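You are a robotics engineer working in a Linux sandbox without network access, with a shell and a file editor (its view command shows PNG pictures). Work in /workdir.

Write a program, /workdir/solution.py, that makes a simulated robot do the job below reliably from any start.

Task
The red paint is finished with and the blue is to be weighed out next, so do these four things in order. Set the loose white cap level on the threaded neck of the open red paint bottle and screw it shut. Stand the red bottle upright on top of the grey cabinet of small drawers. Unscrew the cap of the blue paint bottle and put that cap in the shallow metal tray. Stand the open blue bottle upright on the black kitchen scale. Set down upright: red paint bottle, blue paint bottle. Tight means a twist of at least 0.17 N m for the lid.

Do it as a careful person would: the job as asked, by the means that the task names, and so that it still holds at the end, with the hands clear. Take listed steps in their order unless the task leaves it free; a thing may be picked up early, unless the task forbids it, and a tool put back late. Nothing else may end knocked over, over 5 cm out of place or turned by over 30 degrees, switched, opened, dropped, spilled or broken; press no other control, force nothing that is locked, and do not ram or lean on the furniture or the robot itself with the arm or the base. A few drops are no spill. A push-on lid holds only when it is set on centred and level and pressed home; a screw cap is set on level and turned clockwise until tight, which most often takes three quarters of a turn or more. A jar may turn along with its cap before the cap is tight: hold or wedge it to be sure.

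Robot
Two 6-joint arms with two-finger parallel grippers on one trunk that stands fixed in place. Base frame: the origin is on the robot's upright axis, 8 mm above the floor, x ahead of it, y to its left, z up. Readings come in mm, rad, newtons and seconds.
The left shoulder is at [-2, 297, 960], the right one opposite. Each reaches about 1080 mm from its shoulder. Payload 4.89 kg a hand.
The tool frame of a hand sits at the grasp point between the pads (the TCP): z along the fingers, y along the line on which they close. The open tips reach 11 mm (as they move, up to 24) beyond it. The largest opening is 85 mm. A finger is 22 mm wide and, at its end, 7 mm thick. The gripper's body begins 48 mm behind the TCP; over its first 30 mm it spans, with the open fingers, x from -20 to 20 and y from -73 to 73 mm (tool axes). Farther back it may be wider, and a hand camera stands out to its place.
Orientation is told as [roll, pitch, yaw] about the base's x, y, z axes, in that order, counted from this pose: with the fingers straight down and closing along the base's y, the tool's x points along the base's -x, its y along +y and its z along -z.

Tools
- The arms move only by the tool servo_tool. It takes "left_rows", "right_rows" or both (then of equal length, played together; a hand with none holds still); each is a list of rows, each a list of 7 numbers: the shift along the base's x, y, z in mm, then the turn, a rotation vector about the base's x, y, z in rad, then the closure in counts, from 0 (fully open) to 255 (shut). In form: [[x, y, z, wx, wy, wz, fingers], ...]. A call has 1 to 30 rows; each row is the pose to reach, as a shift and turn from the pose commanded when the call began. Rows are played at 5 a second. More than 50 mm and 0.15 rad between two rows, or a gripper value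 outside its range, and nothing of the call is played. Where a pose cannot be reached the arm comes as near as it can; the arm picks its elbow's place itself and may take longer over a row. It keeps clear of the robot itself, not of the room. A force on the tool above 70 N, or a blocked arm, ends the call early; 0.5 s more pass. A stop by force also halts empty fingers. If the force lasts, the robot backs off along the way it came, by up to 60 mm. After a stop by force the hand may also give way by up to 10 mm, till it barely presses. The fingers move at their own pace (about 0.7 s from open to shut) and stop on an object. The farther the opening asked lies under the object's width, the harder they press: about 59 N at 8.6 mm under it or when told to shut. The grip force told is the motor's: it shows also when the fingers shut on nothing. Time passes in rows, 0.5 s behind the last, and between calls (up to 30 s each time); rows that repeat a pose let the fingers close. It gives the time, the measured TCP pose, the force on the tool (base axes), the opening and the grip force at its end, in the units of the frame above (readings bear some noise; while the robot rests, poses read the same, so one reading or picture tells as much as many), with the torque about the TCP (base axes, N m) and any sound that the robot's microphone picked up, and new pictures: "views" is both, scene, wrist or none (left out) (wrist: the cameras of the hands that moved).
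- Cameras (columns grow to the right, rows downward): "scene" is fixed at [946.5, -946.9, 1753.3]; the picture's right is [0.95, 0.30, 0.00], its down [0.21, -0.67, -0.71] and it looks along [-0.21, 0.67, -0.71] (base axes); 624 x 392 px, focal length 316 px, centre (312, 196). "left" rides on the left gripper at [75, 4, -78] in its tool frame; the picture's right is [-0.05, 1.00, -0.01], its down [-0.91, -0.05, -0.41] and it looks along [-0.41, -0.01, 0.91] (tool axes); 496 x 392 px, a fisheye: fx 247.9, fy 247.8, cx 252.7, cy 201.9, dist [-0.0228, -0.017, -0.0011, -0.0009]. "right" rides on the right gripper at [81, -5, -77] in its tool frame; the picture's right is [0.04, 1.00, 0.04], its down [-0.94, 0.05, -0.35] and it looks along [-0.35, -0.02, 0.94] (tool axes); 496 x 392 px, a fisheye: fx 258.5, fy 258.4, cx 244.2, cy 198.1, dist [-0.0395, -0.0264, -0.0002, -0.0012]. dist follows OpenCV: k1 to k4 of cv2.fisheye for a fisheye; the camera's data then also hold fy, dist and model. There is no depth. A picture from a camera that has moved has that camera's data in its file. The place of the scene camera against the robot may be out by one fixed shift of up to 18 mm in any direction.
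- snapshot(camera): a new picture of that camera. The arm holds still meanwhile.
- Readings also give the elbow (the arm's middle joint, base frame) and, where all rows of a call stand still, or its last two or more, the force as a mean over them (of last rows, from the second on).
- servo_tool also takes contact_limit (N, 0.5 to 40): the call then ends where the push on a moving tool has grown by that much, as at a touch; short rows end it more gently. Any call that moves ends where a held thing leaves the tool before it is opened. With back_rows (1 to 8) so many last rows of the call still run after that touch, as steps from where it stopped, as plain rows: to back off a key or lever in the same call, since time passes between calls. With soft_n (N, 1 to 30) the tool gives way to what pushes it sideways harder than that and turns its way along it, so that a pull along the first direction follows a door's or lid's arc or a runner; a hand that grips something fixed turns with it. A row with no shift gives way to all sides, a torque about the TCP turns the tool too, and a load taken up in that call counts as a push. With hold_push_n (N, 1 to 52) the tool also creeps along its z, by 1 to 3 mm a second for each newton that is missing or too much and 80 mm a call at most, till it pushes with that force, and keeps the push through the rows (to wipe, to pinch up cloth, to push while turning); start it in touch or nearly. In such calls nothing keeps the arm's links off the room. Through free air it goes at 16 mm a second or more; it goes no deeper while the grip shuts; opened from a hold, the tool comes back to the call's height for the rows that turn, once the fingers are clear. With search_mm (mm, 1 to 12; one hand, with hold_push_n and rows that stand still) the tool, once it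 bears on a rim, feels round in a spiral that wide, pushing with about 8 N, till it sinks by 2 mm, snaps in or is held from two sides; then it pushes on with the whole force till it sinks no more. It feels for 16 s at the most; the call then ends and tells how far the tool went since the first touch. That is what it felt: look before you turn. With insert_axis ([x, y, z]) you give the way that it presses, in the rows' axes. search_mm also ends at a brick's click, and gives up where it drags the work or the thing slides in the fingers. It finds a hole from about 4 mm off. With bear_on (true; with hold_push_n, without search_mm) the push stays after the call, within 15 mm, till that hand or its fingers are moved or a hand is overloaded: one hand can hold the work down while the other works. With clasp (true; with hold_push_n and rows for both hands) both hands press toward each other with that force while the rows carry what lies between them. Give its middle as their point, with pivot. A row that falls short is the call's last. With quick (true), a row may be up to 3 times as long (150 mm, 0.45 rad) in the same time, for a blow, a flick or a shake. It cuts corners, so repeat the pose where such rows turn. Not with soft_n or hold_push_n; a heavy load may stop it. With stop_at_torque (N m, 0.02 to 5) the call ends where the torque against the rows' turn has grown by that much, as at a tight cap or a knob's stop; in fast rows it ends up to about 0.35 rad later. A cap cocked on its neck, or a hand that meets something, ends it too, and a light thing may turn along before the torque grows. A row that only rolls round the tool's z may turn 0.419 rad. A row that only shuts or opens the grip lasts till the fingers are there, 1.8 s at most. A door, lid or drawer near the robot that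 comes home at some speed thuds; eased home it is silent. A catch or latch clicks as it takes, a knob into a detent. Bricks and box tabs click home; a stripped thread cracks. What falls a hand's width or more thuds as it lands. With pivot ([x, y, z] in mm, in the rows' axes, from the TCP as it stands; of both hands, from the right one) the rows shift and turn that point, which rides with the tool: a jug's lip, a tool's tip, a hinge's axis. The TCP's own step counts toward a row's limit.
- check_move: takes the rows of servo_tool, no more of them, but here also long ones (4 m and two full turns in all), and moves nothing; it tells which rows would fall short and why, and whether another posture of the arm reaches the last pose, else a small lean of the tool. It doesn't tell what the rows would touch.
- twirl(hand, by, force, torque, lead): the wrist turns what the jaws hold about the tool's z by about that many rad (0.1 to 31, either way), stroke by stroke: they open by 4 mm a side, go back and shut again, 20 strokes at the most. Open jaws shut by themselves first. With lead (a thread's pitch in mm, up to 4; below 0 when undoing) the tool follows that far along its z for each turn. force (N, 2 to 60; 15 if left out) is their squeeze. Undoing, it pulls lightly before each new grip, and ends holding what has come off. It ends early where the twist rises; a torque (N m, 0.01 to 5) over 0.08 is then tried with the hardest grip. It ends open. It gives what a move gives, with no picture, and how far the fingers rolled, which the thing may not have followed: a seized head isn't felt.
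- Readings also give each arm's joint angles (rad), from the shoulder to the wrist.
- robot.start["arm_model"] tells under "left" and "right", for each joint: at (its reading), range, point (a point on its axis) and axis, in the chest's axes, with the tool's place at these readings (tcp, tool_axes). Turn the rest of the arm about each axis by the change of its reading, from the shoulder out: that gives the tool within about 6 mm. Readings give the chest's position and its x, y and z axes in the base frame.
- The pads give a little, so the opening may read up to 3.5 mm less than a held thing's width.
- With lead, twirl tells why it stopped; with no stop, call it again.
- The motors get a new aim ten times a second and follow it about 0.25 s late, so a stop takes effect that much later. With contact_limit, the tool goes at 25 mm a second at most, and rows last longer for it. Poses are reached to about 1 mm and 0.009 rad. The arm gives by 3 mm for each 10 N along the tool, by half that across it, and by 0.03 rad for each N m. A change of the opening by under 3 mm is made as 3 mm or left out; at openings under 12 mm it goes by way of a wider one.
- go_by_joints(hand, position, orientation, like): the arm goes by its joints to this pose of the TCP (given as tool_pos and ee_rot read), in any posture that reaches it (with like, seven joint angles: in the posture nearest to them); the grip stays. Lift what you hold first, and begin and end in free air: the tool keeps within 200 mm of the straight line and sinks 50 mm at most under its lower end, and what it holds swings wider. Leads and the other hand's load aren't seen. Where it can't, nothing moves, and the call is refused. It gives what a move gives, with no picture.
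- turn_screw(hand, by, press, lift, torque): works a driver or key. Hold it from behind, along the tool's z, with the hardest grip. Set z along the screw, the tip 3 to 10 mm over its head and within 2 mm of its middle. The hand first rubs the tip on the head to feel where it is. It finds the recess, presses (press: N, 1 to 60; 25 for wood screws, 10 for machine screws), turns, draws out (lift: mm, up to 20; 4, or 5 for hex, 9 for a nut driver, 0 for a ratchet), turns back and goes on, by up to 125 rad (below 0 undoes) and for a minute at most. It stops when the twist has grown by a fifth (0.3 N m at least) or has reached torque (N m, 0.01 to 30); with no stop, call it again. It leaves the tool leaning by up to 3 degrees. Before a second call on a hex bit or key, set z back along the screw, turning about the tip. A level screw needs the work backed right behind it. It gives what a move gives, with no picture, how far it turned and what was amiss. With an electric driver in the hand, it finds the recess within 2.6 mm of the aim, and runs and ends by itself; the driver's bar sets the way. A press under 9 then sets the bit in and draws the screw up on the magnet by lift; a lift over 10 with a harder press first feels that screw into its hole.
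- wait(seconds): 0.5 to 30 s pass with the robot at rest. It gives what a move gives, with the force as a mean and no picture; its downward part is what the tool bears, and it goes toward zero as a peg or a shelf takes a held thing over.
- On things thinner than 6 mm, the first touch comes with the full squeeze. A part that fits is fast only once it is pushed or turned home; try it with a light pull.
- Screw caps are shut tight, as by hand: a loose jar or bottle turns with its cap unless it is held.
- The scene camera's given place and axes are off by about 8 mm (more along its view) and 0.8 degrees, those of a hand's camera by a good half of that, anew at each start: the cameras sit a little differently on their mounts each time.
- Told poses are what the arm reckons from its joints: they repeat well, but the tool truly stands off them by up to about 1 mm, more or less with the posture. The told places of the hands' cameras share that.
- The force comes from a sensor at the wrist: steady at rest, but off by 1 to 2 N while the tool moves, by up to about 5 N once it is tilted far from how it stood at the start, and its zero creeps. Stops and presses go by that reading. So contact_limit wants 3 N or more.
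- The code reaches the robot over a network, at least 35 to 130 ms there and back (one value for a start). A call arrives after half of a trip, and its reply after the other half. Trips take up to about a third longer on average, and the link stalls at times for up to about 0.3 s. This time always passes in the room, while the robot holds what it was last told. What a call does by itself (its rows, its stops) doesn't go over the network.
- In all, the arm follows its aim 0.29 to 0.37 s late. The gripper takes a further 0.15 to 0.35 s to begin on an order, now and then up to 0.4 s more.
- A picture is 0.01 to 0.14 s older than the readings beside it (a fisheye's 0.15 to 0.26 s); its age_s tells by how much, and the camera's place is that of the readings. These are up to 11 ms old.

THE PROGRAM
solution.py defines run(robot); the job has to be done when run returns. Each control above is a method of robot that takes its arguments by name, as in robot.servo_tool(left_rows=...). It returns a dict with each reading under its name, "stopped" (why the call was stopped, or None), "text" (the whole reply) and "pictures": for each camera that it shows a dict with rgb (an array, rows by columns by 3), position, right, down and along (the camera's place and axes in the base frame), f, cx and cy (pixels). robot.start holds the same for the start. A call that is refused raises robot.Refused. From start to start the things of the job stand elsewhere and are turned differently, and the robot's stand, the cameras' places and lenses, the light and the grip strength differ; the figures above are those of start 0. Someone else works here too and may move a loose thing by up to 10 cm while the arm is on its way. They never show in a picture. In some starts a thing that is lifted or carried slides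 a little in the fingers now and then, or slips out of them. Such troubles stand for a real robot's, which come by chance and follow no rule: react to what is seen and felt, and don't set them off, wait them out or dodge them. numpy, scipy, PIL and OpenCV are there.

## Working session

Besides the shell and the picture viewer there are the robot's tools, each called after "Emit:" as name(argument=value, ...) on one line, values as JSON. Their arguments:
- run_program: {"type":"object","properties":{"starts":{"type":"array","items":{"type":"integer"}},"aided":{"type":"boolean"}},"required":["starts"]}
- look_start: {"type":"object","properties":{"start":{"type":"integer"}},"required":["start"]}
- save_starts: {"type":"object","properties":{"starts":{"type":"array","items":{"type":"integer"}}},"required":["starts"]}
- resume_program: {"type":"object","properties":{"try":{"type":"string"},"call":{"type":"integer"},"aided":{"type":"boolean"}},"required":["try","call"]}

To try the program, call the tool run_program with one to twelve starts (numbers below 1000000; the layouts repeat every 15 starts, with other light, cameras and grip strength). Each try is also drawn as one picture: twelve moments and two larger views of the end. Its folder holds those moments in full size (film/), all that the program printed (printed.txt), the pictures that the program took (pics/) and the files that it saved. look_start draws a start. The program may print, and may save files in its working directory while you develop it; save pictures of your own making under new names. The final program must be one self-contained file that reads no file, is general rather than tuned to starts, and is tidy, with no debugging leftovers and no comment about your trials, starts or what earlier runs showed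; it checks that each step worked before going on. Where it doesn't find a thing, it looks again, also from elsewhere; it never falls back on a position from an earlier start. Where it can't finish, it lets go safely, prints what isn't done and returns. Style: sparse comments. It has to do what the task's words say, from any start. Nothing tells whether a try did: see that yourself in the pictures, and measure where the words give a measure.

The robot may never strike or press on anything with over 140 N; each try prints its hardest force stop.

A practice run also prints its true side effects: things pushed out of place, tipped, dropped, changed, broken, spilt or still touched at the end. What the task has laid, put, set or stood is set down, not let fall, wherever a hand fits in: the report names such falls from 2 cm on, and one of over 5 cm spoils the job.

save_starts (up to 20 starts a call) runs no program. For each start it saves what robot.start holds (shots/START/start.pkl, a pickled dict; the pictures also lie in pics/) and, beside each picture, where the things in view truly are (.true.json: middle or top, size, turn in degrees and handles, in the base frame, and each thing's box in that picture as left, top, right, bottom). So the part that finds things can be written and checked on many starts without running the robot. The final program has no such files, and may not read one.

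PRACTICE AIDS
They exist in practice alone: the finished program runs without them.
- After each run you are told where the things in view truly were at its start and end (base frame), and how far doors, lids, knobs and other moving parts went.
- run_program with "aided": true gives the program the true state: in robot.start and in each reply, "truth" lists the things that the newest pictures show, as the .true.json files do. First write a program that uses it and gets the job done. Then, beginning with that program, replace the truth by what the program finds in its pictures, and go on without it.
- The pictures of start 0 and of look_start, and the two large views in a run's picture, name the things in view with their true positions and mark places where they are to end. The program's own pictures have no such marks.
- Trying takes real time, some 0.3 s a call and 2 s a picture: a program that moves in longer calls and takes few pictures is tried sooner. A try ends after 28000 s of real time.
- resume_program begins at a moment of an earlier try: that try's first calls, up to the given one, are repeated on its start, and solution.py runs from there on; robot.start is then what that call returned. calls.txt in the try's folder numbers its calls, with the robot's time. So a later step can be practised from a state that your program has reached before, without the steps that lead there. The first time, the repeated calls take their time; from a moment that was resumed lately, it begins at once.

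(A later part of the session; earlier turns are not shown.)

Emit:
run_program(starts=[22,23,25,26,27,28], aided=true)

```text
start 22: the program ran to its end; ended at 533 s after 171 calls; force stops 0; side effects: none; picture: runs/022_start22/film.png
truly, at the start (base frame, mm): red paint bottle middle [468.0, -276.0, 853.0], turned -176.0 degrees; small parts cabinet top top [668.0, -401.0, 1104.0], turned -88.0 degrees; blue paint bottle middle [501.0, -359.0, 853.0], turned 138.0 degrees; scrap tray middle [482.0, -1073.0, 815.0], turned -131.0 degrees; kitchen scale pan top [489.0, -717.0, 822.0], turned 9.0 degrees; model brick middle [617.0, -363.0, 1038.0], turned 100.0 degrees; top third small parts cabinet drawer middle [664.0, -449.0, 1051.0], slid to 0.0 (shut 0.0, open 125.0); top right small parts cabinet drawer middle [667.0, -546.0, 1051.0], slid to 0.0 (shut 0.0, open 125.0); top second small parts cabinet drawer middle [661.0, -352.0, 1051.0], slid to 0.0 (shut 0.0, open 125.0); model brick middle [624.0, -479.0, 965.0], turned 45.0 degrees; second third small parts cabinet drawer middle [664.0, -449.0, 978.0], slid to 0.0 (shut 0.0, open 125.0); top left small parts cabinet drawer middle [658.0, -255.0, 1051.0], slid to 0.0 (shut 0.0, open 125.0); second right small parts cabinet drawer middle [667.0, -546.0, 978.0], slid to 0.0 (shut 0.0, open 125.0); lid middle [501.0, -359.0, 897.0], turned 138.0 degrees
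truly, at the end (base frame, mm): red paint bottle middle [660.0, -402.0, 1153.0], turned 168.0 degrees; small parts cabinet top top [668.0, -401.0, 1104.0], turned -88.0 degrees; blue paint bottle middle [490.0, -716.0, 871.0], turned 93.0 degrees; scrap tray middle [482.0, -1073.0, 815.0], turned -131.0 degrees; kitchen scale pan top [489.0, -717.0, 822.0], turned 9.0 degrees; kitchen scale middle [491.0, -734.0, 813.0], turned 9.0 degrees; kitchen scale tare button middle [559.0, -811.0, 823.0], slid to -0.0 (shut 0.0, open 2.0); lid middle [735.0, -711.0, 897.0], turned -107.0 degrees; lid middle [745.0, -788.0, 897.0], turned -72.0 degrees; second right small parts cabinet drawer middle [667.0, -546.0, 978.0], slid to 0.0 (shut 0.0, open 125.0); top right small parts cabinet drawer middle [667.0, -546.0, 1051.0], slid to 0.0 (shut 0.0, open 125.0); violet paint bottle middle [735.0, -711.0, 853.0], turned -107.0 degrees; third right small parts cabinet drawer middle [667.0, -546.0, 905.0], slid to 0.0 (shut 0.0, open 125.0); lid middle [751.0, -858.0, 897.0], turned -81.0 degrees; sand paint bottle middle [745.0, -788.0, 853.0], turned -72.0 degrees; model brick middle [624.0, -479.0, 965.0], turned 45.0 degrees
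truly, parts that move: top third small parts cabinet drawer slides from 0 (shut) to 125 (open) mm: 0 at the start, 0 to 0 on the way, 0 at the end; top right small parts cabinet drawer slides from 0 (shut) to 125 (open) mm: 0 at the start, 0 to 0 on the way, 0 at the end; top second small parts cabinet drawer slides from 0 (shut) to 125 (open) mm: 0 at the start, 0 to 0 on the way, 0 at the end; second third small parts cabinet drawer slides from 0 (shut) to 125 (open) mm: 0 at the start, 0 to 0 on the way, 0 at the end; top left small parts cabinet drawer slides from 0 (shut) to 125 (open) mm: 0 at the start, 0 to 0 on the way, 0 at the end; second right small parts cabinet drawer slides from 0 (shut) to 125 (open) mm: 0 at the start, 0 to 0 on the way, 0 at the end; second second small parts cabinet drawer slides from 0 (shut) to 125 (open) mm: 0 at the start, 0 to 0 on the way, 0 at the end; second left small parts cabinet drawer slides from 0 (shut) to 125 (open) mm: -0 at the start, -0 to -0 on the way, -0 at the end
Done.

start 23: the program ran to its end; ended at 558 s after 185 calls; force stops 0; side effects: none; picture: runs/022_start23/film.png
truly, at the start (base frame, mm): red paint bottle middle [580.0, -272.0, 842.0], turned -49.0 degrees; small parts cabinet top top [718.0, 25.0, 1093.0], turned -51.0 degrees; blue paint bottle middle [652.0, -138.0, 842.0], turned -11.0 degrees; scrap tray middle [1006.0, -557.0, 804.0], turned 12.0 degrees; kitchen scale pan top [770.0, -393.0, 811.0], turned 54.0 degrees; top left small parts cabinet drawer middle [623.0, 135.0, 1041.0], slid to 0.0 (shut 0.0, open 125.0); model brick middle [655.0, 24.0, 1028.0], turned 137.0 degrees; top second small parts cabinet drawer middle [684.0, 60.0, 1041.0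], slid to 0.0 (shut 0.0, open 125.0); second left small parts cabinet drawer middle [623.0, 135.0, 968.0], slid to -0.0 (shut 0.0, open 125.0); top third small parts cabinet drawer middle [745.0, -16.0, 1041.0], slid to 0.0 (shut 0.0, open 125.0); second second small parts cabinet drawer middle [684.0, 60.0, 968.0], slid to 0.0 (shut 0.0, open 125.0)
truly, at the end (base frame, mm): red paint bottle middle [713.0, 16.0, 1142.0], turned -26.0 degrees; small parts cabinet top top [718.0, 25.0, 1093.0], turned -51.0 degrees; blue paint bottle middle [772.0, -392.0, 860.0], turned -34.0 degrees; scrap tray middle [1012.0, -560.0, 804.0], turned 13.0 degrees; kitchen scale pan top [770.0, -393.0, 811.0], turned 54.0 degrees; kitchen scale middle [785.0, -403.0, 802.0], turned 54.0 degrees; kitchen scale tare button middle [887.0, -409.0, 812.0], slid to -0.0 (shut 0.0, open 2.0); lid middle [961.0, -249.0, 887.0], turned 6.0 degrees; lid middle [1024.0, -292.0, 887.0], turned -1.0 degrees; lid middle [1055.0, -364.0, 887.0], turned -102.0 degrees; foam offcut middle [975.0, -556.0, 803.0], turned 10.0 degrees; violet paint bottle middle [961.0, -249.0, 842.0], turned 6.0 degrees; sand paint bottle middle [1024.0, -292.0, 842.0], turned -1.0 degrees; orange paint bottle middle [1055.0, -364.0, 842.0], turned -102.0 degrees; lid middle [998.0, -575.0, 805.0], turned -52.0 degrees; foam offcut middle [1020.0, -575.0, 803.0], turned 59.0 degrees
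truly, parts that move: top left small parts cabinet drawer slides from 0 (shut) to 125 (open) mm: 0 at the start, 0 to 0 on the way, 0 at the end; top second small parts cabinet drawer slides from 0 (shut) to 125 (open) mm: 0 at the start, 0 to 0 on the way, 0 at the end; second left small parts cabinet drawer slides from 0 (shut) to 125 (open) mm: -0 at the start, -0 to -0 on the way, -0 at the end; top third small parts cabinet drawer slides from 0 (shut) to 125 (open) mm: 0 at the start, 0 to 0 on the way, 0 at the end; second second small parts cabinet drawer slides from 0 (shut) to 125 (open) mm: 0 at the start, 0 to 0 on the way, 0 at the end; third left small parts cabinet drawer slides from 0 (shut) to 125 (open) mm: 0 at the start, 0 to 0 on the way, 0 at the end; bottom left small parts cabinet drawer slides from 0 (shut) to 125 (open) mm: 0 at the start, 0 to 0 on the way, 0 at the end; third second small parts cabinet drawer slides from 0 (shut) to 125 (open) mm: 0 at the start, 0 to 0 on the way, 0 at the end
weigh_blue: the load has slipped out of the fingers
Done.

start 25: the program ran to its end; ended at 478 s after 150 calls; force stops 0; side effects: none; picture: runs/022_start25/film.png
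truly, at the start (base frame, mm): red paint bottle middle [482.0, -224.0, 845.0], turned -78.0 degrees; small parts cabinet top top [656.0, -392.0, 1096.0], turned -86.0 degrees; blue paint bottle middle [445.0, -395.0, 845.0], turned -94.0 degrees; scrap tray middle [599.0, -964.0, 807.0], turned -161.0 degrees; kitchen scale pan top [495.0, -683.0, 814.0], turned 3.0 degrees; top left small parts cabinet drawer middle [639.0, -247.0, 1043.0], slid to 0.0 (shut 0.0, open 125.0)
truly, at the end (base frame, mm): red paint bottle middle [648.0, -394.0, 1145.0], turned -94.0 degrees; small parts cabinet top top [656.0, -392.0, 1096.0], turned -86.0 degrees; blue paint bottle middle [495.0, -684.0, 863.0], turned -123.0 degrees; scrap tray middle [599.0, -964.0, 807.0], turned -161.0 degrees; kitchen scale pan top [495.0, -683.0, 814.0], turned 3.0 degrees; kitchen scale middle [496.0, -701.0, 805.0], turned 3.0 degrees; kitchen scale tare button middle [555.0, -784.0, 815.0], slid to -0.0 (shut 0.0, open 2.0); second right small parts cabinet drawer middle [662.0, -537.0, 970.0], slid to 0.0 (shut 0.0, open 125.0); lid middle [703.0, -730.0, 889.0], turned -73.0 degrees; lid middle [703.0, -664.0, 889.0], turned -5.0 degrees; top right small parts cabinet drawer middle [662.0, -537.0, 1043.0], slid to 0.0 (shut 0.0, open 125.0); third right small parts cabinet drawer middle [662.0, -537.0, 897.0], slid to 0.0 (shut 0.0, open 125.0); sand paint bottle middle [703.0, -730.0, 845.0], turned -73.0 degrees; violet paint bottle middle [703.0, -664.0, 845.0], turned -5.0 degrees; model brick middle [611.0, -453.0, 957.0], turned 81.0 degrees; lid middle [717.0, -807.0, 889.0], turned -79.0 degrees
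truly, parts that move: top left small parts cabinet drawer slides from 0 (shut) to 125 (open) mm: 0 at the start, 0 to 0 on the way, 0 at the end; top second small parts cabinet drawer slides from 0 (shut) to 125 (open) mm: 0 at the start, 0 to 0 on the way, 0 at the end; top third small parts cabinet drawer slides from 0 (shut) to 125 (open) mm: 0 at the start, 0 to 0 on the way, 0 at the end; second second small parts cabinet drawer slides from 0 (shut) to 125 (open) mm: 0 at the start, 0 to 0 on the way, 0 at the end; second left small parts cabinet drawer slides from 0 (shut) to 125 (open) mm: -0 at the start, -0 to -0 on the way, -0 at the end; second third small parts cabinet drawer slides from 0 (shut) to 125 (open) mm: 0 at the start, 0 to 0 on the way, 0 at the end; top right small parts cabinet drawer slides from 0 (shut) to 125 (open) mm: 0 at the start, 0 to 0 on the way, 0 at the end; third second small parts cabinet drawer slides from 0 (shut) to 125 (open) mm: 0 at the start, 0 to 0 on the way, 0 at the end
Done.

start 26: the program ran to its end; ended at 526 s after 164 calls; force stops 0; side effects: none; picture: runs/022_start26/film.png
truly, at the start (base frame, mm): red paint bottle middle [724.0, -126.0, 848.0], turned -21.0 degrees; small parts cabinet top top [737.0, 109.0, 1099.0], turned -49.0 degrees; blue paint bottle middle [734.0, -201.0, 848.0], turned -150.0 degrees; scrap tray middle [1074.0, -409.0, 810.0], turned 34.0 degrees; kitchen scale pan top [844.0, -346.0, 817.0], turned 29.0 degrees; top left small parts cabinet drawer middle [638.0, 215.0, 1047.0], slid to 0.0 (shut 0.0, open 125.0); top second small parts cabinet drawer middle [702.0, 142.0, 1047.0], slid to 0.0 (shut 0.0, open 125.0)
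truly, at the end (base frame, mm): red paint bottle middle [731.0, 102.0, 1148.0], turned 4.0 degrees; small parts cabinet top top [737.0, 109.0, 1099.0], turned -49.0 degrees; blue paint bottle middle [844.0, -349.0, 866.0], turned 180.0 degrees; scrap tray middle [1074.0, -409.0, 810.0], turned 34.0 degrees; kitchen scale pan top [844.0, -346.0, 817.0], turned 29.0 degrees; kitchen scale middle [853.0, -362.0, 808.0], turned 29.0 degrees; kitchen scale tare button middle [943.0, -410.0, 818.0], slid to -0.0 (shut 0.0, open 2.0); foam offcut middle [1041.0, -418.0, 808.0], turned 31.0 degrees; lid middle [1069.0, -422.0, 811.0], turned -151.0 degrees; lid middle [1092.0, -253.0, 892.0], turned -27.0 degrees; foam offcut middle [1088.0, -424.0, 808.0], turned 87.0 degrees; lid middle [1035.0, -184.0, 892.0], turned -48.0 degrees; foam offcut middle [1097.0, -383.0, 808.0], turned 131.0 degrees; sand paint bottle middle [1092.0, -253.0, 848.0], turned -27.0 degrees; violet paint bottle middle [1035.0, -184.0, 848.0], turned -48.0 degrees; lid middle [1146.0, -302.0, 892.0], turned 12.0 degrees
truly, parts that move: top left small parts cabinet drawer slides from 0 (shut) to 125 (open) mm: 0 at the start, 0 to 0 on the way, 0 at the end; top second small parts cabinet drawer slides from 0 (shut) to 125 (open) mm: 0 at the start, 0 to 0 on the way, 0 at the end; second left small parts cabinet drawer slides from 0 (shut) to 125 (open) mm: -0 at the start, -0 to -0 on the way, -0 at the end; second second small parts cabinet drawer slides from 0 (shut) to 125 (open) mm: 0 at the start, 0 to 0 on the way, 0 at the end; third left small parts cabinet drawer slides from 0 (shut) to 125 (open) mm: 0 at the start, 0 to 0 on the way, 0 at the end; top third small parts cabinet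 drawer slides from 0 (shut) to 125 (open) mm: 0 at the start, 0 to 0 on the way, 0 at the end; second third small parts cabinet drawer slides from 0 (shut) to 125 (open) mm: 0 at the start, 0 to 0 on the way, 0 at the end; top right small parts cabinet drawer slides from 0 (shut) to 125 (open) mm: 0 at the start, 0 to 0 on the way, 0 at the end
Done.

start 27: the program ran to its end; ended at 519 s after 166 calls; force stops 0; side effects: none; picture: runs/022_start27/film.png
truly, at the start (base frame, mm): red paint bottle middle [750.0, -211.0, 854.0], turned -36.0 degrees; small parts cabinet top top [750.0, 74.0, 1105.0], turned -48.0 degrees; blue paint bottle middle [710.0, -59.0, 854.0], turned 178.0 degrees; scrap tray middle [1047.0, -431.0, 816.0], turned -146.0 degrees; kitchen scale pan top [845.0, -357.0, 823.0], turned 51.0 degrees; top left small parts cabinet drawer middle [648.0, 178.0, 1053.0], slid to 0.0 (shut 0.0, open 125.0); model brick middle [687.0, 69.0, 1039.0], turned 140.0 degrees; top second small parts cabinet drawer middle [714.0, 106.0, 1053.0], slid to 0.0 (shut 0.0, open 125.0); model brick middle [708.0, 100.0, 1039.0], turned 165.0 degrees; second left small parts cabinet drawer middle [648.0, 178.0, 980.0], slid to -0.0 (shut 0.0, open 125.0); model brick middle [728.0, 132.0, 1039.0], turned -170.0 degrees
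truly, at the end (base frame, mm): red paint bottle middle [742.0, 66.0, 1154.0], turned -21.0 degrees; small parts cabinet top top [750.0, 74.0, 1105.0], turned -48.0 degrees; blue paint bottle middle [842.0, -360.0, 872.0], turned 132.0 degrees; scrap tray middle [1047.0, -431.0, 816.0], turned -146.0 degrees; kitchen scale pan top [845.0, -357.0, 823.0], turned 51.0 degrees; kitchen scale middle [859.0, -368.0, 814.0], turned 51.0 degrees; kitchen scale tare button middle [960.0, -379.0, 824.0], slid to -0.0 (shut 0.0, open 2.0); foam offcut middle [1024.0, -457.0, 814.0], turned -49.0 degrees; foam offcut middle [1039.0, -418.0, 814.0], turned -99.0 degrees; lid middle [1061.0, -432.0, 817.0], turned 175.0 degrees; foam offcut middle [1080.0, -422.0, 814.0], turned -149.0 degrees; lid middle [1026.0, -190.0, 898.0], turned -67.0 degrees; lid middle [1083.0, -240.0, 898.0], turned -34.0 degrees; lid middle [1123.0, -303.0, 898.0], turned 8.0 degrees; violet paint bottle middle [1026.0, -190.0, 854.0], turned -67.0 degrees; sand paint bottle middle [1083.0, -240.0, 854.0], turned -34.0 degrees
truly, parts that move: top left small parts cabinet drawer slides from 0 (shut) to 125 (open) mm: 0 at the start, 0 to 0 on the way, 0 at the end; top second small parts cabinet drawer slides from 0 (shut) to 125 (open) mm: 0 at the start, 0 to 0 on the way, 0 at the end; second left small parts cabinet drawer slides from 0 (shut) to 125 (open) mm: -0 at the start, -0 to -0 on the way, -0 at the end; second second small parts cabinet drawer slides from 0 (shut) to 125 (open) mm: 0 at the start, 0 to 0 on the way, 0 at the end; third left small parts cabinet drawer slides from 0 (shut) to 125 (open) mm: 0 at the start, 0 to 0 on the way, 0 at the end; top third small parts cabinet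 drawer slides from 0 (shut) to 125 (open) mm: 0 at the start, 0 to 0 on the way, 0 at the end; second third small parts cabinet drawer slides from 0 (shut) to 125 (open) mm: 0 at the start, 0 to 0 on the way, 0 at the end; top right small parts cabinet drawer slides from 0 (shut) to 125 (open) mm: 0 at the start, 0 to 0 on the way, 0 at the end
Done.

start 28: the program ran to its end; ended at 544 s after 170 calls; force stops 0; side effects: none; picture: runs/022_start28/film.png
truly, at the start (base frame, mm): red paint bottle middle [529.0, -541.0, 856.0], turned 115.0 degrees; small parts cabinet top top [649.0, -458.0, 1107.0], turned -90.0 degrees; blue paint bottle middle [464.0, -374.0, 856.0], turned -51.0 degrees; scrap tray middle [507.0, -1087.0, 818.0], turned -96.0 degrees; kitchen scale pan top [428.0, -733.0, 825.0], turned -14.0 degrees; model brick middle [599.0, -419.0, 1042.0], turned 98.0 degrees; top second small parts cabinet drawer middle [643.0, -409.0, 1055.0], slid to 0.0 (shut 0.0, open 125.0); top third small parts cabinet drawer middle [644.0, -506.0, 1055.0], slid to 0.0 (shut 0.0, open 125.0); top left small parts cabinet drawer middle [643.0, -312.0, 1055.0], slid to 0.0 (shut 0.0, open 125.0); top right small parts cabinet drawer middle [645.0, -603.0, 1055.0], slid to 0.0 (shut 0.0, open 125.0); model brick middle [600.0, -516.0, 969.0], turned 77.0 degrees; lid middle [464.0, -374.0, 900.0], turned -51.0 degrees; second second small parts cabinet drawer middle [643.0, -409.0, 982.0], slid to 0.0 (shut 0.0, open 125.0)
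truly, at the end (base frame, mm): red paint bottle middle [640.0, -460.0, 1156.0], turned 84.0 degrees; small parts cabinet top top [649.0, -458.0, 1107.0], turned -90.0 degrees; blue paint bottle middle [419.0, -769.0, 874.0], turned -97.0 degrees; scrap tray middle [504.0, -1092.0, 818.0], turned -96.0 degrees; kitchen scale pan top [428.0, -733.0, 825.0], turned -14.0 degrees; kitchen scale middle [424.0, -751.0, 816.0], turned -14.0 degrees; kitchen scale tare button middle [457.0, -847.0, 826.0], slid to -0.0 (shut 0.0, open 2.0); second right small parts cabinet drawer middle [645.0, -603.0, 982.0], slid to 0.0 (shut 0.0, open 125.0); top right small parts cabinet drawer middle [645.0, -603.0, 1055.0], slid to 0.0 (shut 0.0, open 125.0); lid middle [670.0, -727.0, 900.0], turned -33.0 degrees; third right small parts cabinet drawer middle [645.0, -603.0, 909.0], slid to 0.0 (shut 0.0, open 125.0); model brick middle [600.0, -516.0, 969.0], turned 77.0 degrees; lid middle [678.0, -807.0, 900.0], turned -33.0 degrees; violet paint bottle middle [670.0, -727.0, 856.0], turned -33.0 degrees; bottom right small parts cabinet drawer middle [645.0, -603.0, 836.0], slid to 0.0 (shut 0.0, open 125.0); sand paint bottle middle [678.0, -807.0, 856.0], turned -33.0 degrees
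truly, parts that move: top second small parts cabinet drawer slides from 0 (shut) to 125 (open) mm: 0 at the start, 0 to 0 on the way, 0 at the end; top third small parts cabinet drawer slides from 0 (shut) to 125 (open) mm: 0 at the start, 0 to 0 on the way, 0 at the end; top left small parts cabinet drawer slides from 0 (shut) to 125 (open) mm: 0 at the start, 0 to 0 on the way, 0 at the end; top right small parts cabinet drawer slides from 0 (shut) to 125 (open) mm: 0 at the start, 0 to 0 on the way, 0 at the end; second second small parts cabinet drawer slides from 0 (shut) to 125 (open) mm: 0 at the start, 0 to 0 on the way, 0 at the end; second left small parts cabinet drawer slides from 0 (shut) to 125 (open) mm: -0 at the start, -0 to -0 on the way, -0 at the end; second third small parts cabinet drawer slides from 0 (shut) to 125 (open) mm: 0 at the start, 0 to 0 on the way, 0 at the end; third second small parts cabinet drawer slides from 0 (shut) to 125 (open) mm: 0 at the start, 0 to 0 on the way, 0 at the end
Done.
```

```bash
cd /workdir && wc -l src/*.py && ls runs | tail -12
```

```text
  126 src/10_head.py
  299 src/20_arm.py
   88 src/30_view.py
  146 src/40_find.py
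  253 src/45_round.py
  220 src/50_bench.py
  151 src/55_carry.py
  299 src/60_job.py
 1582 total
017_start9
018_start5
019_start5
020_start5
021_start0
021_start7
022_start22
022_start23
022_start25
022_start26
022_start27
022_start28
```

```bash
cd /workdir && cat src/10_head.py src/20_arm.py
```

```text
"""Cap the red paint and stand it on the cabinet; uncap the blue paint and stand it on the scale.

One hand fetches, carries and turns; the other holds each bottle on the counter meanwhile.
A pose is [x, y, z, heading, lean, roll]: the fingers lean from straight down toward the
heading, and at roll 0 the hand's camera trails behind them. Units are mm, rad, N and N m.
"""
from dataclasses import dataclass, field, replace
from itertools import product

import cv2
import numpy as np
from scipy.optimize import least_squares, minimize
from scipy.sparse import coo_matrix, csgraph
from scipy.spatial.transform import Rotation

UP = np.array([0.0, 0.0, 1.0])
DOWN = np.diag([-1.0, 1.0, -1.0])
FULL_OPENING, FINGERTIP = 85.3, 23.5
NO_LOAD = np.zeros((0, 4))
NOBODY = (np.zeros((0, 3)), np.zeros(0))
HEADINGS = np.arange(-12, 12) * np.pi / 12


class Trouble(Exception):
    """A step did not work out."""


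def norm(v):
    return np.linalg.norm(v, axis=-1)


def unit(v):
    return v / norm(v)[..., None]


def wrap(angle):
    return angle - 2 * np.pi * np.round(angle / (2 * np.pi))


def level(angle):
    """Horizontal unit vectors."""
    return np.stack([np.cos(angle), np.sin(angle), np.zeros_like(angle)], -1)


def bearing(vector):
    return np.arctan2(vector[..., 1], vector[..., 0])


def grid(*axes):
    return np.array(list(product(*axes)), float)


def joined(options):
    return [np.concatenate(part) for part in zip(*options)]


def tool_axes(pose):
    return Rotation.from_euler("ZYZ", np.asarray(pose)[..., 3:] * [1, -1, 1]).as_matrix() @ DOWN


def shifted(pose, shift):
    moved = np.array(pose, float)
    moved[..., :3] += shift
    return moved


def backed(pose, distance):
    return shifted(pose, -distance * tool_axes(pose)[..., 2])


def change(start, end):
    """The shortest change from one pose to another."""
    difference = end - start
    difference[..., 3:] = wrap(difference[..., 3:])
    return difference


def span(difference):
    """The size of a change of pose, as a length."""
    heading, lean, roll = np.moveaxis(difference[..., 3:], -1, 0)
    return np.maximum(norm(difference[..., :3]), 280 * np.hypot(np.abs(heading) + np.abs(roll), lean))


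def poses_at(point, angles):
    return np.hstack([np.broadcast_to(point, (len(angles), 3)), angles])


def tightness(room, wanted=20):
    """The cost of having only this much room."""
    return np.where(room > 0, 3 * np.maximum(0, 1 - room / wanted) ** 2, 1000)


def tip_reach(opening):
    return 24.0 - 13.0 * (opening / FULL_OPENING) ** 3


@dataclass(eq=False)
class Solid:
    """An upright box or cylinder, given by the middle of its foot; a hollow one is only its wall."""
    foot: np.ndarray
    height: float
    half: tuple = (0.0, 0.0)
    yaw: float = 0.0
    radius: float = 0.0
    margin: float = 8.0
    hollow: bool = False

    @property
    def axes(self):
        return np.array([level(self.yaw), level(self.yaw + np.pi / 2), UP])

    def at(self, local):
        return self.foot + np.asarray(local) @ self.axes

    def local(self, points):
        return (points - self.foot) @ self.axes.T

    def outside(self, points):
        """Signed distance from the outline as seen from above."""
        d = np.abs(self.local(points)[..., :2]) - self.half
        return norm(np.maximum(d, 0)) + np.minimum(d.max(-1), 0) - self.radius

    def distance(self, points):
        side = np.abs(self.outside(points)) if self.hollow else self.outside(points)
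        rise = np.abs(points[..., 2] - self.foot[2] - self.height / 2) - self.height / 2
        return np.hypot(np.maximum(side, 0), np.maximum(rise, 0)) + np.minimum(np.maximum(side, rise), 0)
class Arm:
    """Kinematics, clearance and motion of one arm."""

    def __init__(self, rig, name):
        self.rig, self.name = rig, name
        start = rig.reply
        model = start["arm_model"][name]
        chest = np.array(start["chest position"])
        points, axes = np.array(model["point"]) + chest, np.array(model["axis"])
        self.base, self.sign = points[0], axes[0][2]
        self.limits = np.delete(model["range"], 2, 0)
        self.offsets = (points[[1, 3, 5]] - self.base) @ axes[1]
        self.upper = norm(np.cross(points[3] - points[1], axes[1]))
        self.fore = norm(np.cross(points[4] - points[3], axes[1]))
        wrist = points[5] + axes[5] * ((points[6] - points[5]) @ axes[5])
        self.link, self.hand = norm(wrist - points[5]), norm(model["tcp"] + chest - wrist)
        self.aim, self.aim_axes = self.position, self.axes
        self.camera = (start["pictures"][name]["position"] - self.aim) @ self.axes
        self.gaze = start["pictures"][name]["along"] @ self.axes
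        self.pose = np.r_[self.aim, np.arctan2(-self.axes[1, 0], -self.axes[0, 0]), 0, 0]
        self.flipped = False
        self.opening = FULL_OPENING
        self.load = NO_LOAD

    def reading(self, what):
        return np.array(self.rig.reply[f"{self.name}_{what}"], float)

    @property
    def position(self):
        return self.reading("tool_pos")

    @property
    def axes(self):
        return Rotation.from_euler("xyz", self.reading("ee_rot")).as_matrix() @ DOWN

    @property
    def width(self):
        return float(self.reading("grip_width"))

    @property
    def empty(self):
        return self.width < self.opening + 1.2

    @property
    def joints(self):
        return np.delete(self.reading("joint angles"), 2)

    def solve(self, poses, flipped=None):
        """Joint angles for these poses, and how far each pose stays from the arm's limits."""
        axes = tool_axes(poses)
        wrist = poses[:, :3] - axes[:, :, 2] * self.hand - self.base
        out = np.sqrt(np.maximum(norm(wrist[:, :2]) ** 2 - self.offsets[2] ** 2, 1))
        swing = bearing(wrist) - np.arctan2(self.offsets[2], out)
        m = Rotation.from_rotvec(-swing[:, None] * UP).as_matrix() @ axes @ DOWN
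        pitch = np.arctan2(m[:, 0, 2], m[:, 2, 2])
        sway = -np.arcsin(np.clip(m[:, 1, 2], -1, 1))
        spin = np.arctan2(m[:, 1, 0], m[:, 1, 1])
        if self.flipped if flipped is None else flipped:
            pitch, sway, spin = pitch + np.pi, np.pi - sway, spin + np.pi
        r, h = out - self.link * np.cos(pitch), wrist[:, 2] + self.link * np.sin(pitch)
        bend = (r * r + h * h - self.upper ** 2 - self.fore ** 2) / (2 * self.upper * self.fore)
        elbow = np.arccos(np.clip(bend, -1, 1))
        lift = np.arctan2(r, h) - np.arctan2(self.fore * np.sin(elbow), self.upper + self.fore * np.cos(elbow))
        middle = self.limits[3].mean()
        q = np.stack([wrap(self.sign * swing), lift, elbow, wrap(lift + elbow - pitch - middle) + middle,
                      wrap(np.pi / 2 - self.sign * sway), wrap(-self.sign * spin)], -1)
        spare = np.minimum(q - self.limits[:, 0], self.limits[:, 1] - q) - [0.1, 0.1, 0.12, 0.1, 0.1, 0.04]
        return q, np.min([spare.min(-1), np.abs(np.cos(sway)) - 0.3, (out - 130) / 200], axis=0)

    def hand_spheres(self, opening):
        tip, y = tip_reach(opening), opening / 2
        finger = [(x, y + dy, tip - dz, r) for x in (-6, 6)
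                  for dy, dz, r in ((5, 6, 6), (7, 14, 7), (8, 25, 8), (12, 38, 10))]
        finger += [(0, y + 20, tip - 46, 14), (0, 50, -66, 23), (0, 17, -70, 22)]
        body = [(0, 0, -112, 39), (0, 0, -150, 41), (0, 0, -195, 41), (-41, 0, -79, 17), (-41, 0, -94, 17),
                (*(self.camera - 11 * self.gaze), 23), (50, 0, -105, 16)]
        return np.vstack([finger, np.multiply(finger, [1, -1, 1, 1]), body])

    def link_spheres(self, q):
        """Spheres round the links, from the base out, and the tool's place and axes."""
        swing = self.sign * q[:, 0]
        out, side = level(swing), level(swing + np.pi / 2)

        def along(angle):
            return out * np.sin(angle)[:, None] + UP * np.cos(angle)[:, None]

        upper, fore = self.upper * along(q[:, 1]), self.fore * along(q[:, 1] + q[:, 2])
        pitch = q[:, 1] + q[:, 2] - q[:, 3]
        link = self.link * along(pitch + np.pi / 2)
        turn = np.stack([pitch, self.sign * (np.pi / 2 - q[:, 4]), -self.sign * q[:, 5]], -1)
        axes = (Rotation.from_rotvec(swing[:, None] * UP) * Rotation.from_euler("YXZ", turn)).as_matrix() @ DOWN
        shoulder, elbow, end = (self.base + side * offset for offset in self.offsets)
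        elbow, end = elbow + upper, end + upper + fore
        spheres = [(self.base + 0 * out, 68), (self.base + 0 * out - 90 * UP, 70)]
        spheres += [(shoulder + upper * k, r) for k, r in ((0, 70), (.2, 50), (.4, 48), (.6, 48), (.8, 50), (1, 70))]
        spheres += [(elbow + fore * k, r) for k, r in ((0, 68), (.2, 45), (.35, 42), (.5, 42), (.65, 42), (.8, 42), (1, 52))]
        spheres += [((elbow + fore + end) / 2, 44), (end, 54), (end + link / 2, 44), (end + link, 54)]
        centres = np.stack([centre for centre, _ in spheres], 1)
        return centres, np.array([r for _, r in spheres], float), end + link + axes[:, :, 2] * self.hand, axes

    def spheres(self, q, opening, load):
        centres, radii, tcp, axes = self.link_spheres(q)
        hand = np.vstack([self.hand_spheres(opening), load])
        return np.concatenate([centres, tcp[:, None] + hand[:, :3] @ axes.transpose(0, 2, 1)], 1), np.r_[radii, hand[:, 3]]

    def body(self):
        centres, radii = self.spheres(self.joints[None], self.width, NO_LOAD)
        return centres[0], radii

    def joint_clearance(self, q, ignore=(), opening=None, load=None, others=None, leeway=0):
        centres, radii = self.spheres(q, max(self.opening, self.width) if opening is None else opening,
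                                      self.load if load is None else load)
        gap = np.full(len(q), np.inf)
        for name, solid in self.rig.solids.items():
            if name not in ignore and name != self.rig.carried:
                gap = np.minimum(gap, (solid.distance(centres[:, 3:]) - radii[3:]).min(1) - max(0, solid.margin - leeway))
        for hand, links, margin in ((18, np.s_[:7], 10), (19, np.s_[13:15], 32)):
            own = norm(centres[:, hand:, None] - centres[:, None, links]) - radii[hand:, None] - radii[links]
            gap = np.minimum(gap, own.min((1, 2)) - margin)
        for centre, radius in zip(*(others or self.rig.partner(self).body())):
            gap = np.minimum(gap, (norm(centres - centre) - radii).min(1) - radius - 3)
        return gap

    def clearance(self, poses, flipped=None, **conditions):
        """Room to spare at each pose; far below zero where it is out of reach."""
        q, spare = self.solve(poses, flipped)
        gap = np.where(spare > 0, 6 + 120 * spare, -1000)
        if (spare > 0).any():
            gap[spare > 0] = np.minimum(gap[spare > 0], self.joint_clearance(q[spare > 0], **conditions))
        return gap

    def effort(self, poses):
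        return np.abs(self.solve(poses)[0] - self.joints) @ [1, 1, 1, 0.6, 0.6, 0.7]

    def waypoints(self, ends, count):
        """Free poses above, behind and round about the two ends of a way."""
        random = self.rig.random
        cloud = ends[0] + random.uniform(-0.3, 1.3, (count, 1)).clip(0, 1) * change(*ends)
        scatter = [150, 150, 0, 2, 0 if self.load.size else 0.4, 0]
        cloud += random.normal(0, scatter, (count, 6)) * random.uniform(0, 1, (count, 1))
        cloud[:, 2] += random.exponential(90, count)
        heights = np.r_[ends[:, 2].max() + np.array([0, 30, 70, 140]), ends[:, 2].min() + np.array([30, 70, 140])]
        exits = [shifted(end, (z - end[2]) * UP) for end in ends for z in heights if z > end[2] + 1]
        nodes = np.vstack([*exits, backed(ends, 40), backed(ends, 100), cloud])
        return nodes[self.clearance(nodes) > 0]

    def leg_costs(self, starts, changes, ends):
        """Straight legs cost their length, and more where they are cramped or take a load high or off the counter."""
        counts = (span(changes) // 14).astype(int) + 2
        firsts, leg = np.cumsum(counts) - counts, np.repeat(np.arange(len(counts)), counts)
        poses = starts[leg] + changes[leg] * ((np.arange(len(leg)) - firsts[leg]) / (counts - 1)[leg])[:, None]
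        q, spare = self.solve(poses)
        jumps = np.r_[False, (np.abs(np.diff(q, axis=0)).max(1) > 0.45) & (np.diff(leg) == 0)]
        blocked = np.maximum.reduceat(jumps | (spare < min(0, spare[0] - 0.01)), firsts)
        gap, open_ = np.zeros(len(poses)), ~blocked[leg]
        end_gaps = self.joint_clearance(self.solve(ends)[0])
        if open_.any():
            gap[open_] = self.joint_clearance(q[open_])
        away = span(change(ends[:, None], poses[None]))
        blocked |= np.maximum.reduceat(gap < np.minimum(0, max(end_gaps[0], -30) - 2 + away[0] / 28), firsts)
        rate = 1 + 0.4 * np.maximum(0, np.minimum(25, (end_gaps[:, None] + 0.3 * away).min(0)) - gap)
        if self.load.size:
            counter = self.rig.solids["counter"]
            rate += counter.distance(poses[:, :3]) / 70 + np.clip(counter.outside(poses[:, :3]) / 25 + 3, 0, 4)
        return np.where(blocked, np.inf, np.add.reduceat(rate, firsts) / counts * (span(changes) + 30))

    def route(self, goal):
        """The cheapest clear way to the goal through a cloud of waypoints, or None."""
        ends = np.array([self.pose, goal])
        for count in (0, 100, 400):
            nodes = np.vstack([ends, self.waypoints(ends, count)]) if count else ends
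            nearest = np.argsort(span(change(nodes[:, None], nodes[None])), 1)[:, 1:7]
            pairs = np.unique(np.sort([(i, j) for i, row in enumerate(nearest) for j in (0, 1, *row) if j != i]), axis=0)
            changes = change(nodes[pairs[:, 0]], nodes[pairs[:, 1]])
            costs = self.leg_costs(nodes[pairs[:, 0]], changes, ends)
            graph = coo_matrix((costs, pairs.T), (len(nodes),) * 2)
            totals, onward = csgraph.dijkstra(graph, directed=False, indices=1, return_predecessors=True)
            if totals[0] < (np.inf if count else 1.3 * span(changes[0]) + 80):
                stops, node = [self.pose], 0
                while node != 1:
                    stops.append(stops[-1] + change(nodes[node], nodes[onward[node]]))
                    node = onward[node]
                return stops[1:]
        return None

    def play(self, poses, **options):
        """Send one call's worth of poses and keep track of the commanded pose."""
        poses = np.array(poses)
        axes = tool_axes(poses)
        turns = Rotation.from_matrix(axes @ self.aim_axes.T).as_rotvec()
        closure = np.full((len(poses), 1), np.clip(255 * (1 - self.opening / FULL_OPENING), 0, 255))
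        rows = np.hstack([poses[:, :3] - self.aim, turns, closure])
        stopped = self.rig.call("servo_tool", **{self.name + "_rows": rows.tolist()}, **options)["stopped"]
        self.pose, self.aim, self.aim_axes = poses[-1], poses[-1, :3], axes[-1]
        if stopped or "hold_push_n" in options or norm(self.position - self.aim) > 4:
            misses = norm(poses[:, :3] - self.position) + 100 * norm((axes - self.axes).reshape(-1, 9))
            self.pose = poses[misses.argmin()]
            self.resync()
        if self.load.size and self.empty:
            raise Trouble("the load has slipped out of the fingers")
        return stopped

    def resync(self):
        self.aim, self.aim_axes = self.position, self.axes
        error = Rotation.from_matrix(tool_axes(self.pose).T @ self.axes).as_rotvec()
        self.pose = np.r_[self.aim, self.pose[3:]]
        if abs(error[2]) > 0.02:
            self.pose[5 if self.pose[4] else 3] -= error[2]

    def follow(self, stops, step=32, **options):
        """Go through the stops with an eased start and end; returns why it was cut short, if it was."""
        fine = np.vstack([self.pose] + [np.linspace(a, b, int(4 * span(b - a) / step) + 2)[1:]
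                                        for a, b in zip([self.pose] + stops, stops)])
        last = len(fine) - 1
        marks = [min(1, last)]
        while marks[-1] < last:
            marks.append(marks[-1] + min(4, len(marks) + 1, (last - marks[-1] + 1) // 2))
        for part in np.array_split(fine[marks], -(-len(marks) // 26)):
            stopped = self.play(part, **options)
            if stopped or norm(self.position - part[-1, :3]) > 4:
                return stopped
        return None

    def line(self, goal, step=20, **options):
        stopped = self.follow([self.pose + change(self.pose, goal)], step, **options)
        if stopped or norm(self.position - goal[:3]) > 6:
            raise Trouble(f"the {self.name} hand was stopped: {stopped}")

    def travel(self, goals, costs=(0,)):
        """Go to the cheapest of these poses that can be reached by a clear way; returns which it was."""
        goals = np.atleast_2d(goals)
        for i in np.argsort(costs)[:8]:
            if self.pose[4] == 0:
                self.pose = np.r_[self.pose[:3], self.pose[3] + self.pose[5] - goals[i, 5], 0, goals[i, 5]]
            stops = self.route(goals[i]) if costs[i] < 100 else None
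            if stops:
                stopped = self.follow(stops)
                if stopped:
                    raise Trouble(f"the {self.name} hand was stopped: {stopped}")
                if norm(self.position - goals[i, :3]) < 4:
                    return i
        raise Trouble(f"the {self.name} hand has no clear way")

    def feel(self, shift, force=4):
        """Creep along the shift; True if something was touched."""
        count = int(np.clip(norm(shift) / 1.5, 2, 30))
        stopped = self.play(np.linspace(self.pose, shifted(self.pose, shift), count + 1)[1:], contact_limit=force)
        if stopped and "force on the tool changed" not in stopped:
            raise Trouble(f"the {self.name} hand was stopped: {stopped}")
        return bool(stopped)

    def reach_in(self, pose, distance):
        self.line(backed(pose, distance))
        if self.feel(pose[:3] - self.pose[:3], 5) and norm(pose[:3] - self.position) > 4:
            self.line(backed(self.pose, distance))
            raise Trouble(f"something is in the way of the {self.name} hand")

    def grip(self, opening):
        if opening != self.opening:
            self.opening = opening
            self.play([self.pose])
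        return self.width

    def flip_to(self, pose):
        """Swing the wrist over into its other posture."""
        q = self.solve(pose[None], flipped=True)[0][0]
        angles = Rotation.from_matrix(tool_axes(pose) @ DOWN).as_euler("xyz")
        self.rig.call("go_by_joints", hand=self.name, position=pose[:3].tolist(), orientation=angles.tolist(),
                      like=np.insert(q, 2, 0).tolist())
        if np.abs(self.joints - q).max() > 0.1:
            raise Trouble(f"the {self.name} wrist did not swing over")
        self.flipped, self.pose, self.aim, self.aim_axes = True, pose, pose[:3], tool_axes(pose)


class Rig:
    """The robot, its last readings, and the solids that its arms must keep clear of."""

    def __init__(self, robot):
        self.robot, self.reply = robot, robot.start
        self.carried = None
        self.random = np.random.default_rng(0)
        self.arms = {name: Arm(self, name) for name in ("left", "right")}
        self.solids = {"shelf": Solid(np.array([40.0, 0, 750]), 50, (140, 550), margin=10),
                       "mast": Solid(np.array([-60.0, 0, 800]), 900, radius=30, margin=10)}

    def partner(self, arm):
        return next(other for other in self.arms.values() if other is not arm)

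    def bodies(self):
        centres, radii = zip(*(arm.body() for arm in self.arms.values()))
        return np.vstack(centres), np.concatenate(radii)

    def call(self, tool, **arguments):
        try:
            reply = getattr(self.robot, tool)(**arguments)
        except self.robot.Refused as refusal:
            raise Trouble(f"{tool} was refused: {refusal}") from None
        self.reply = {**self.reply, **reply}
        return reply
```

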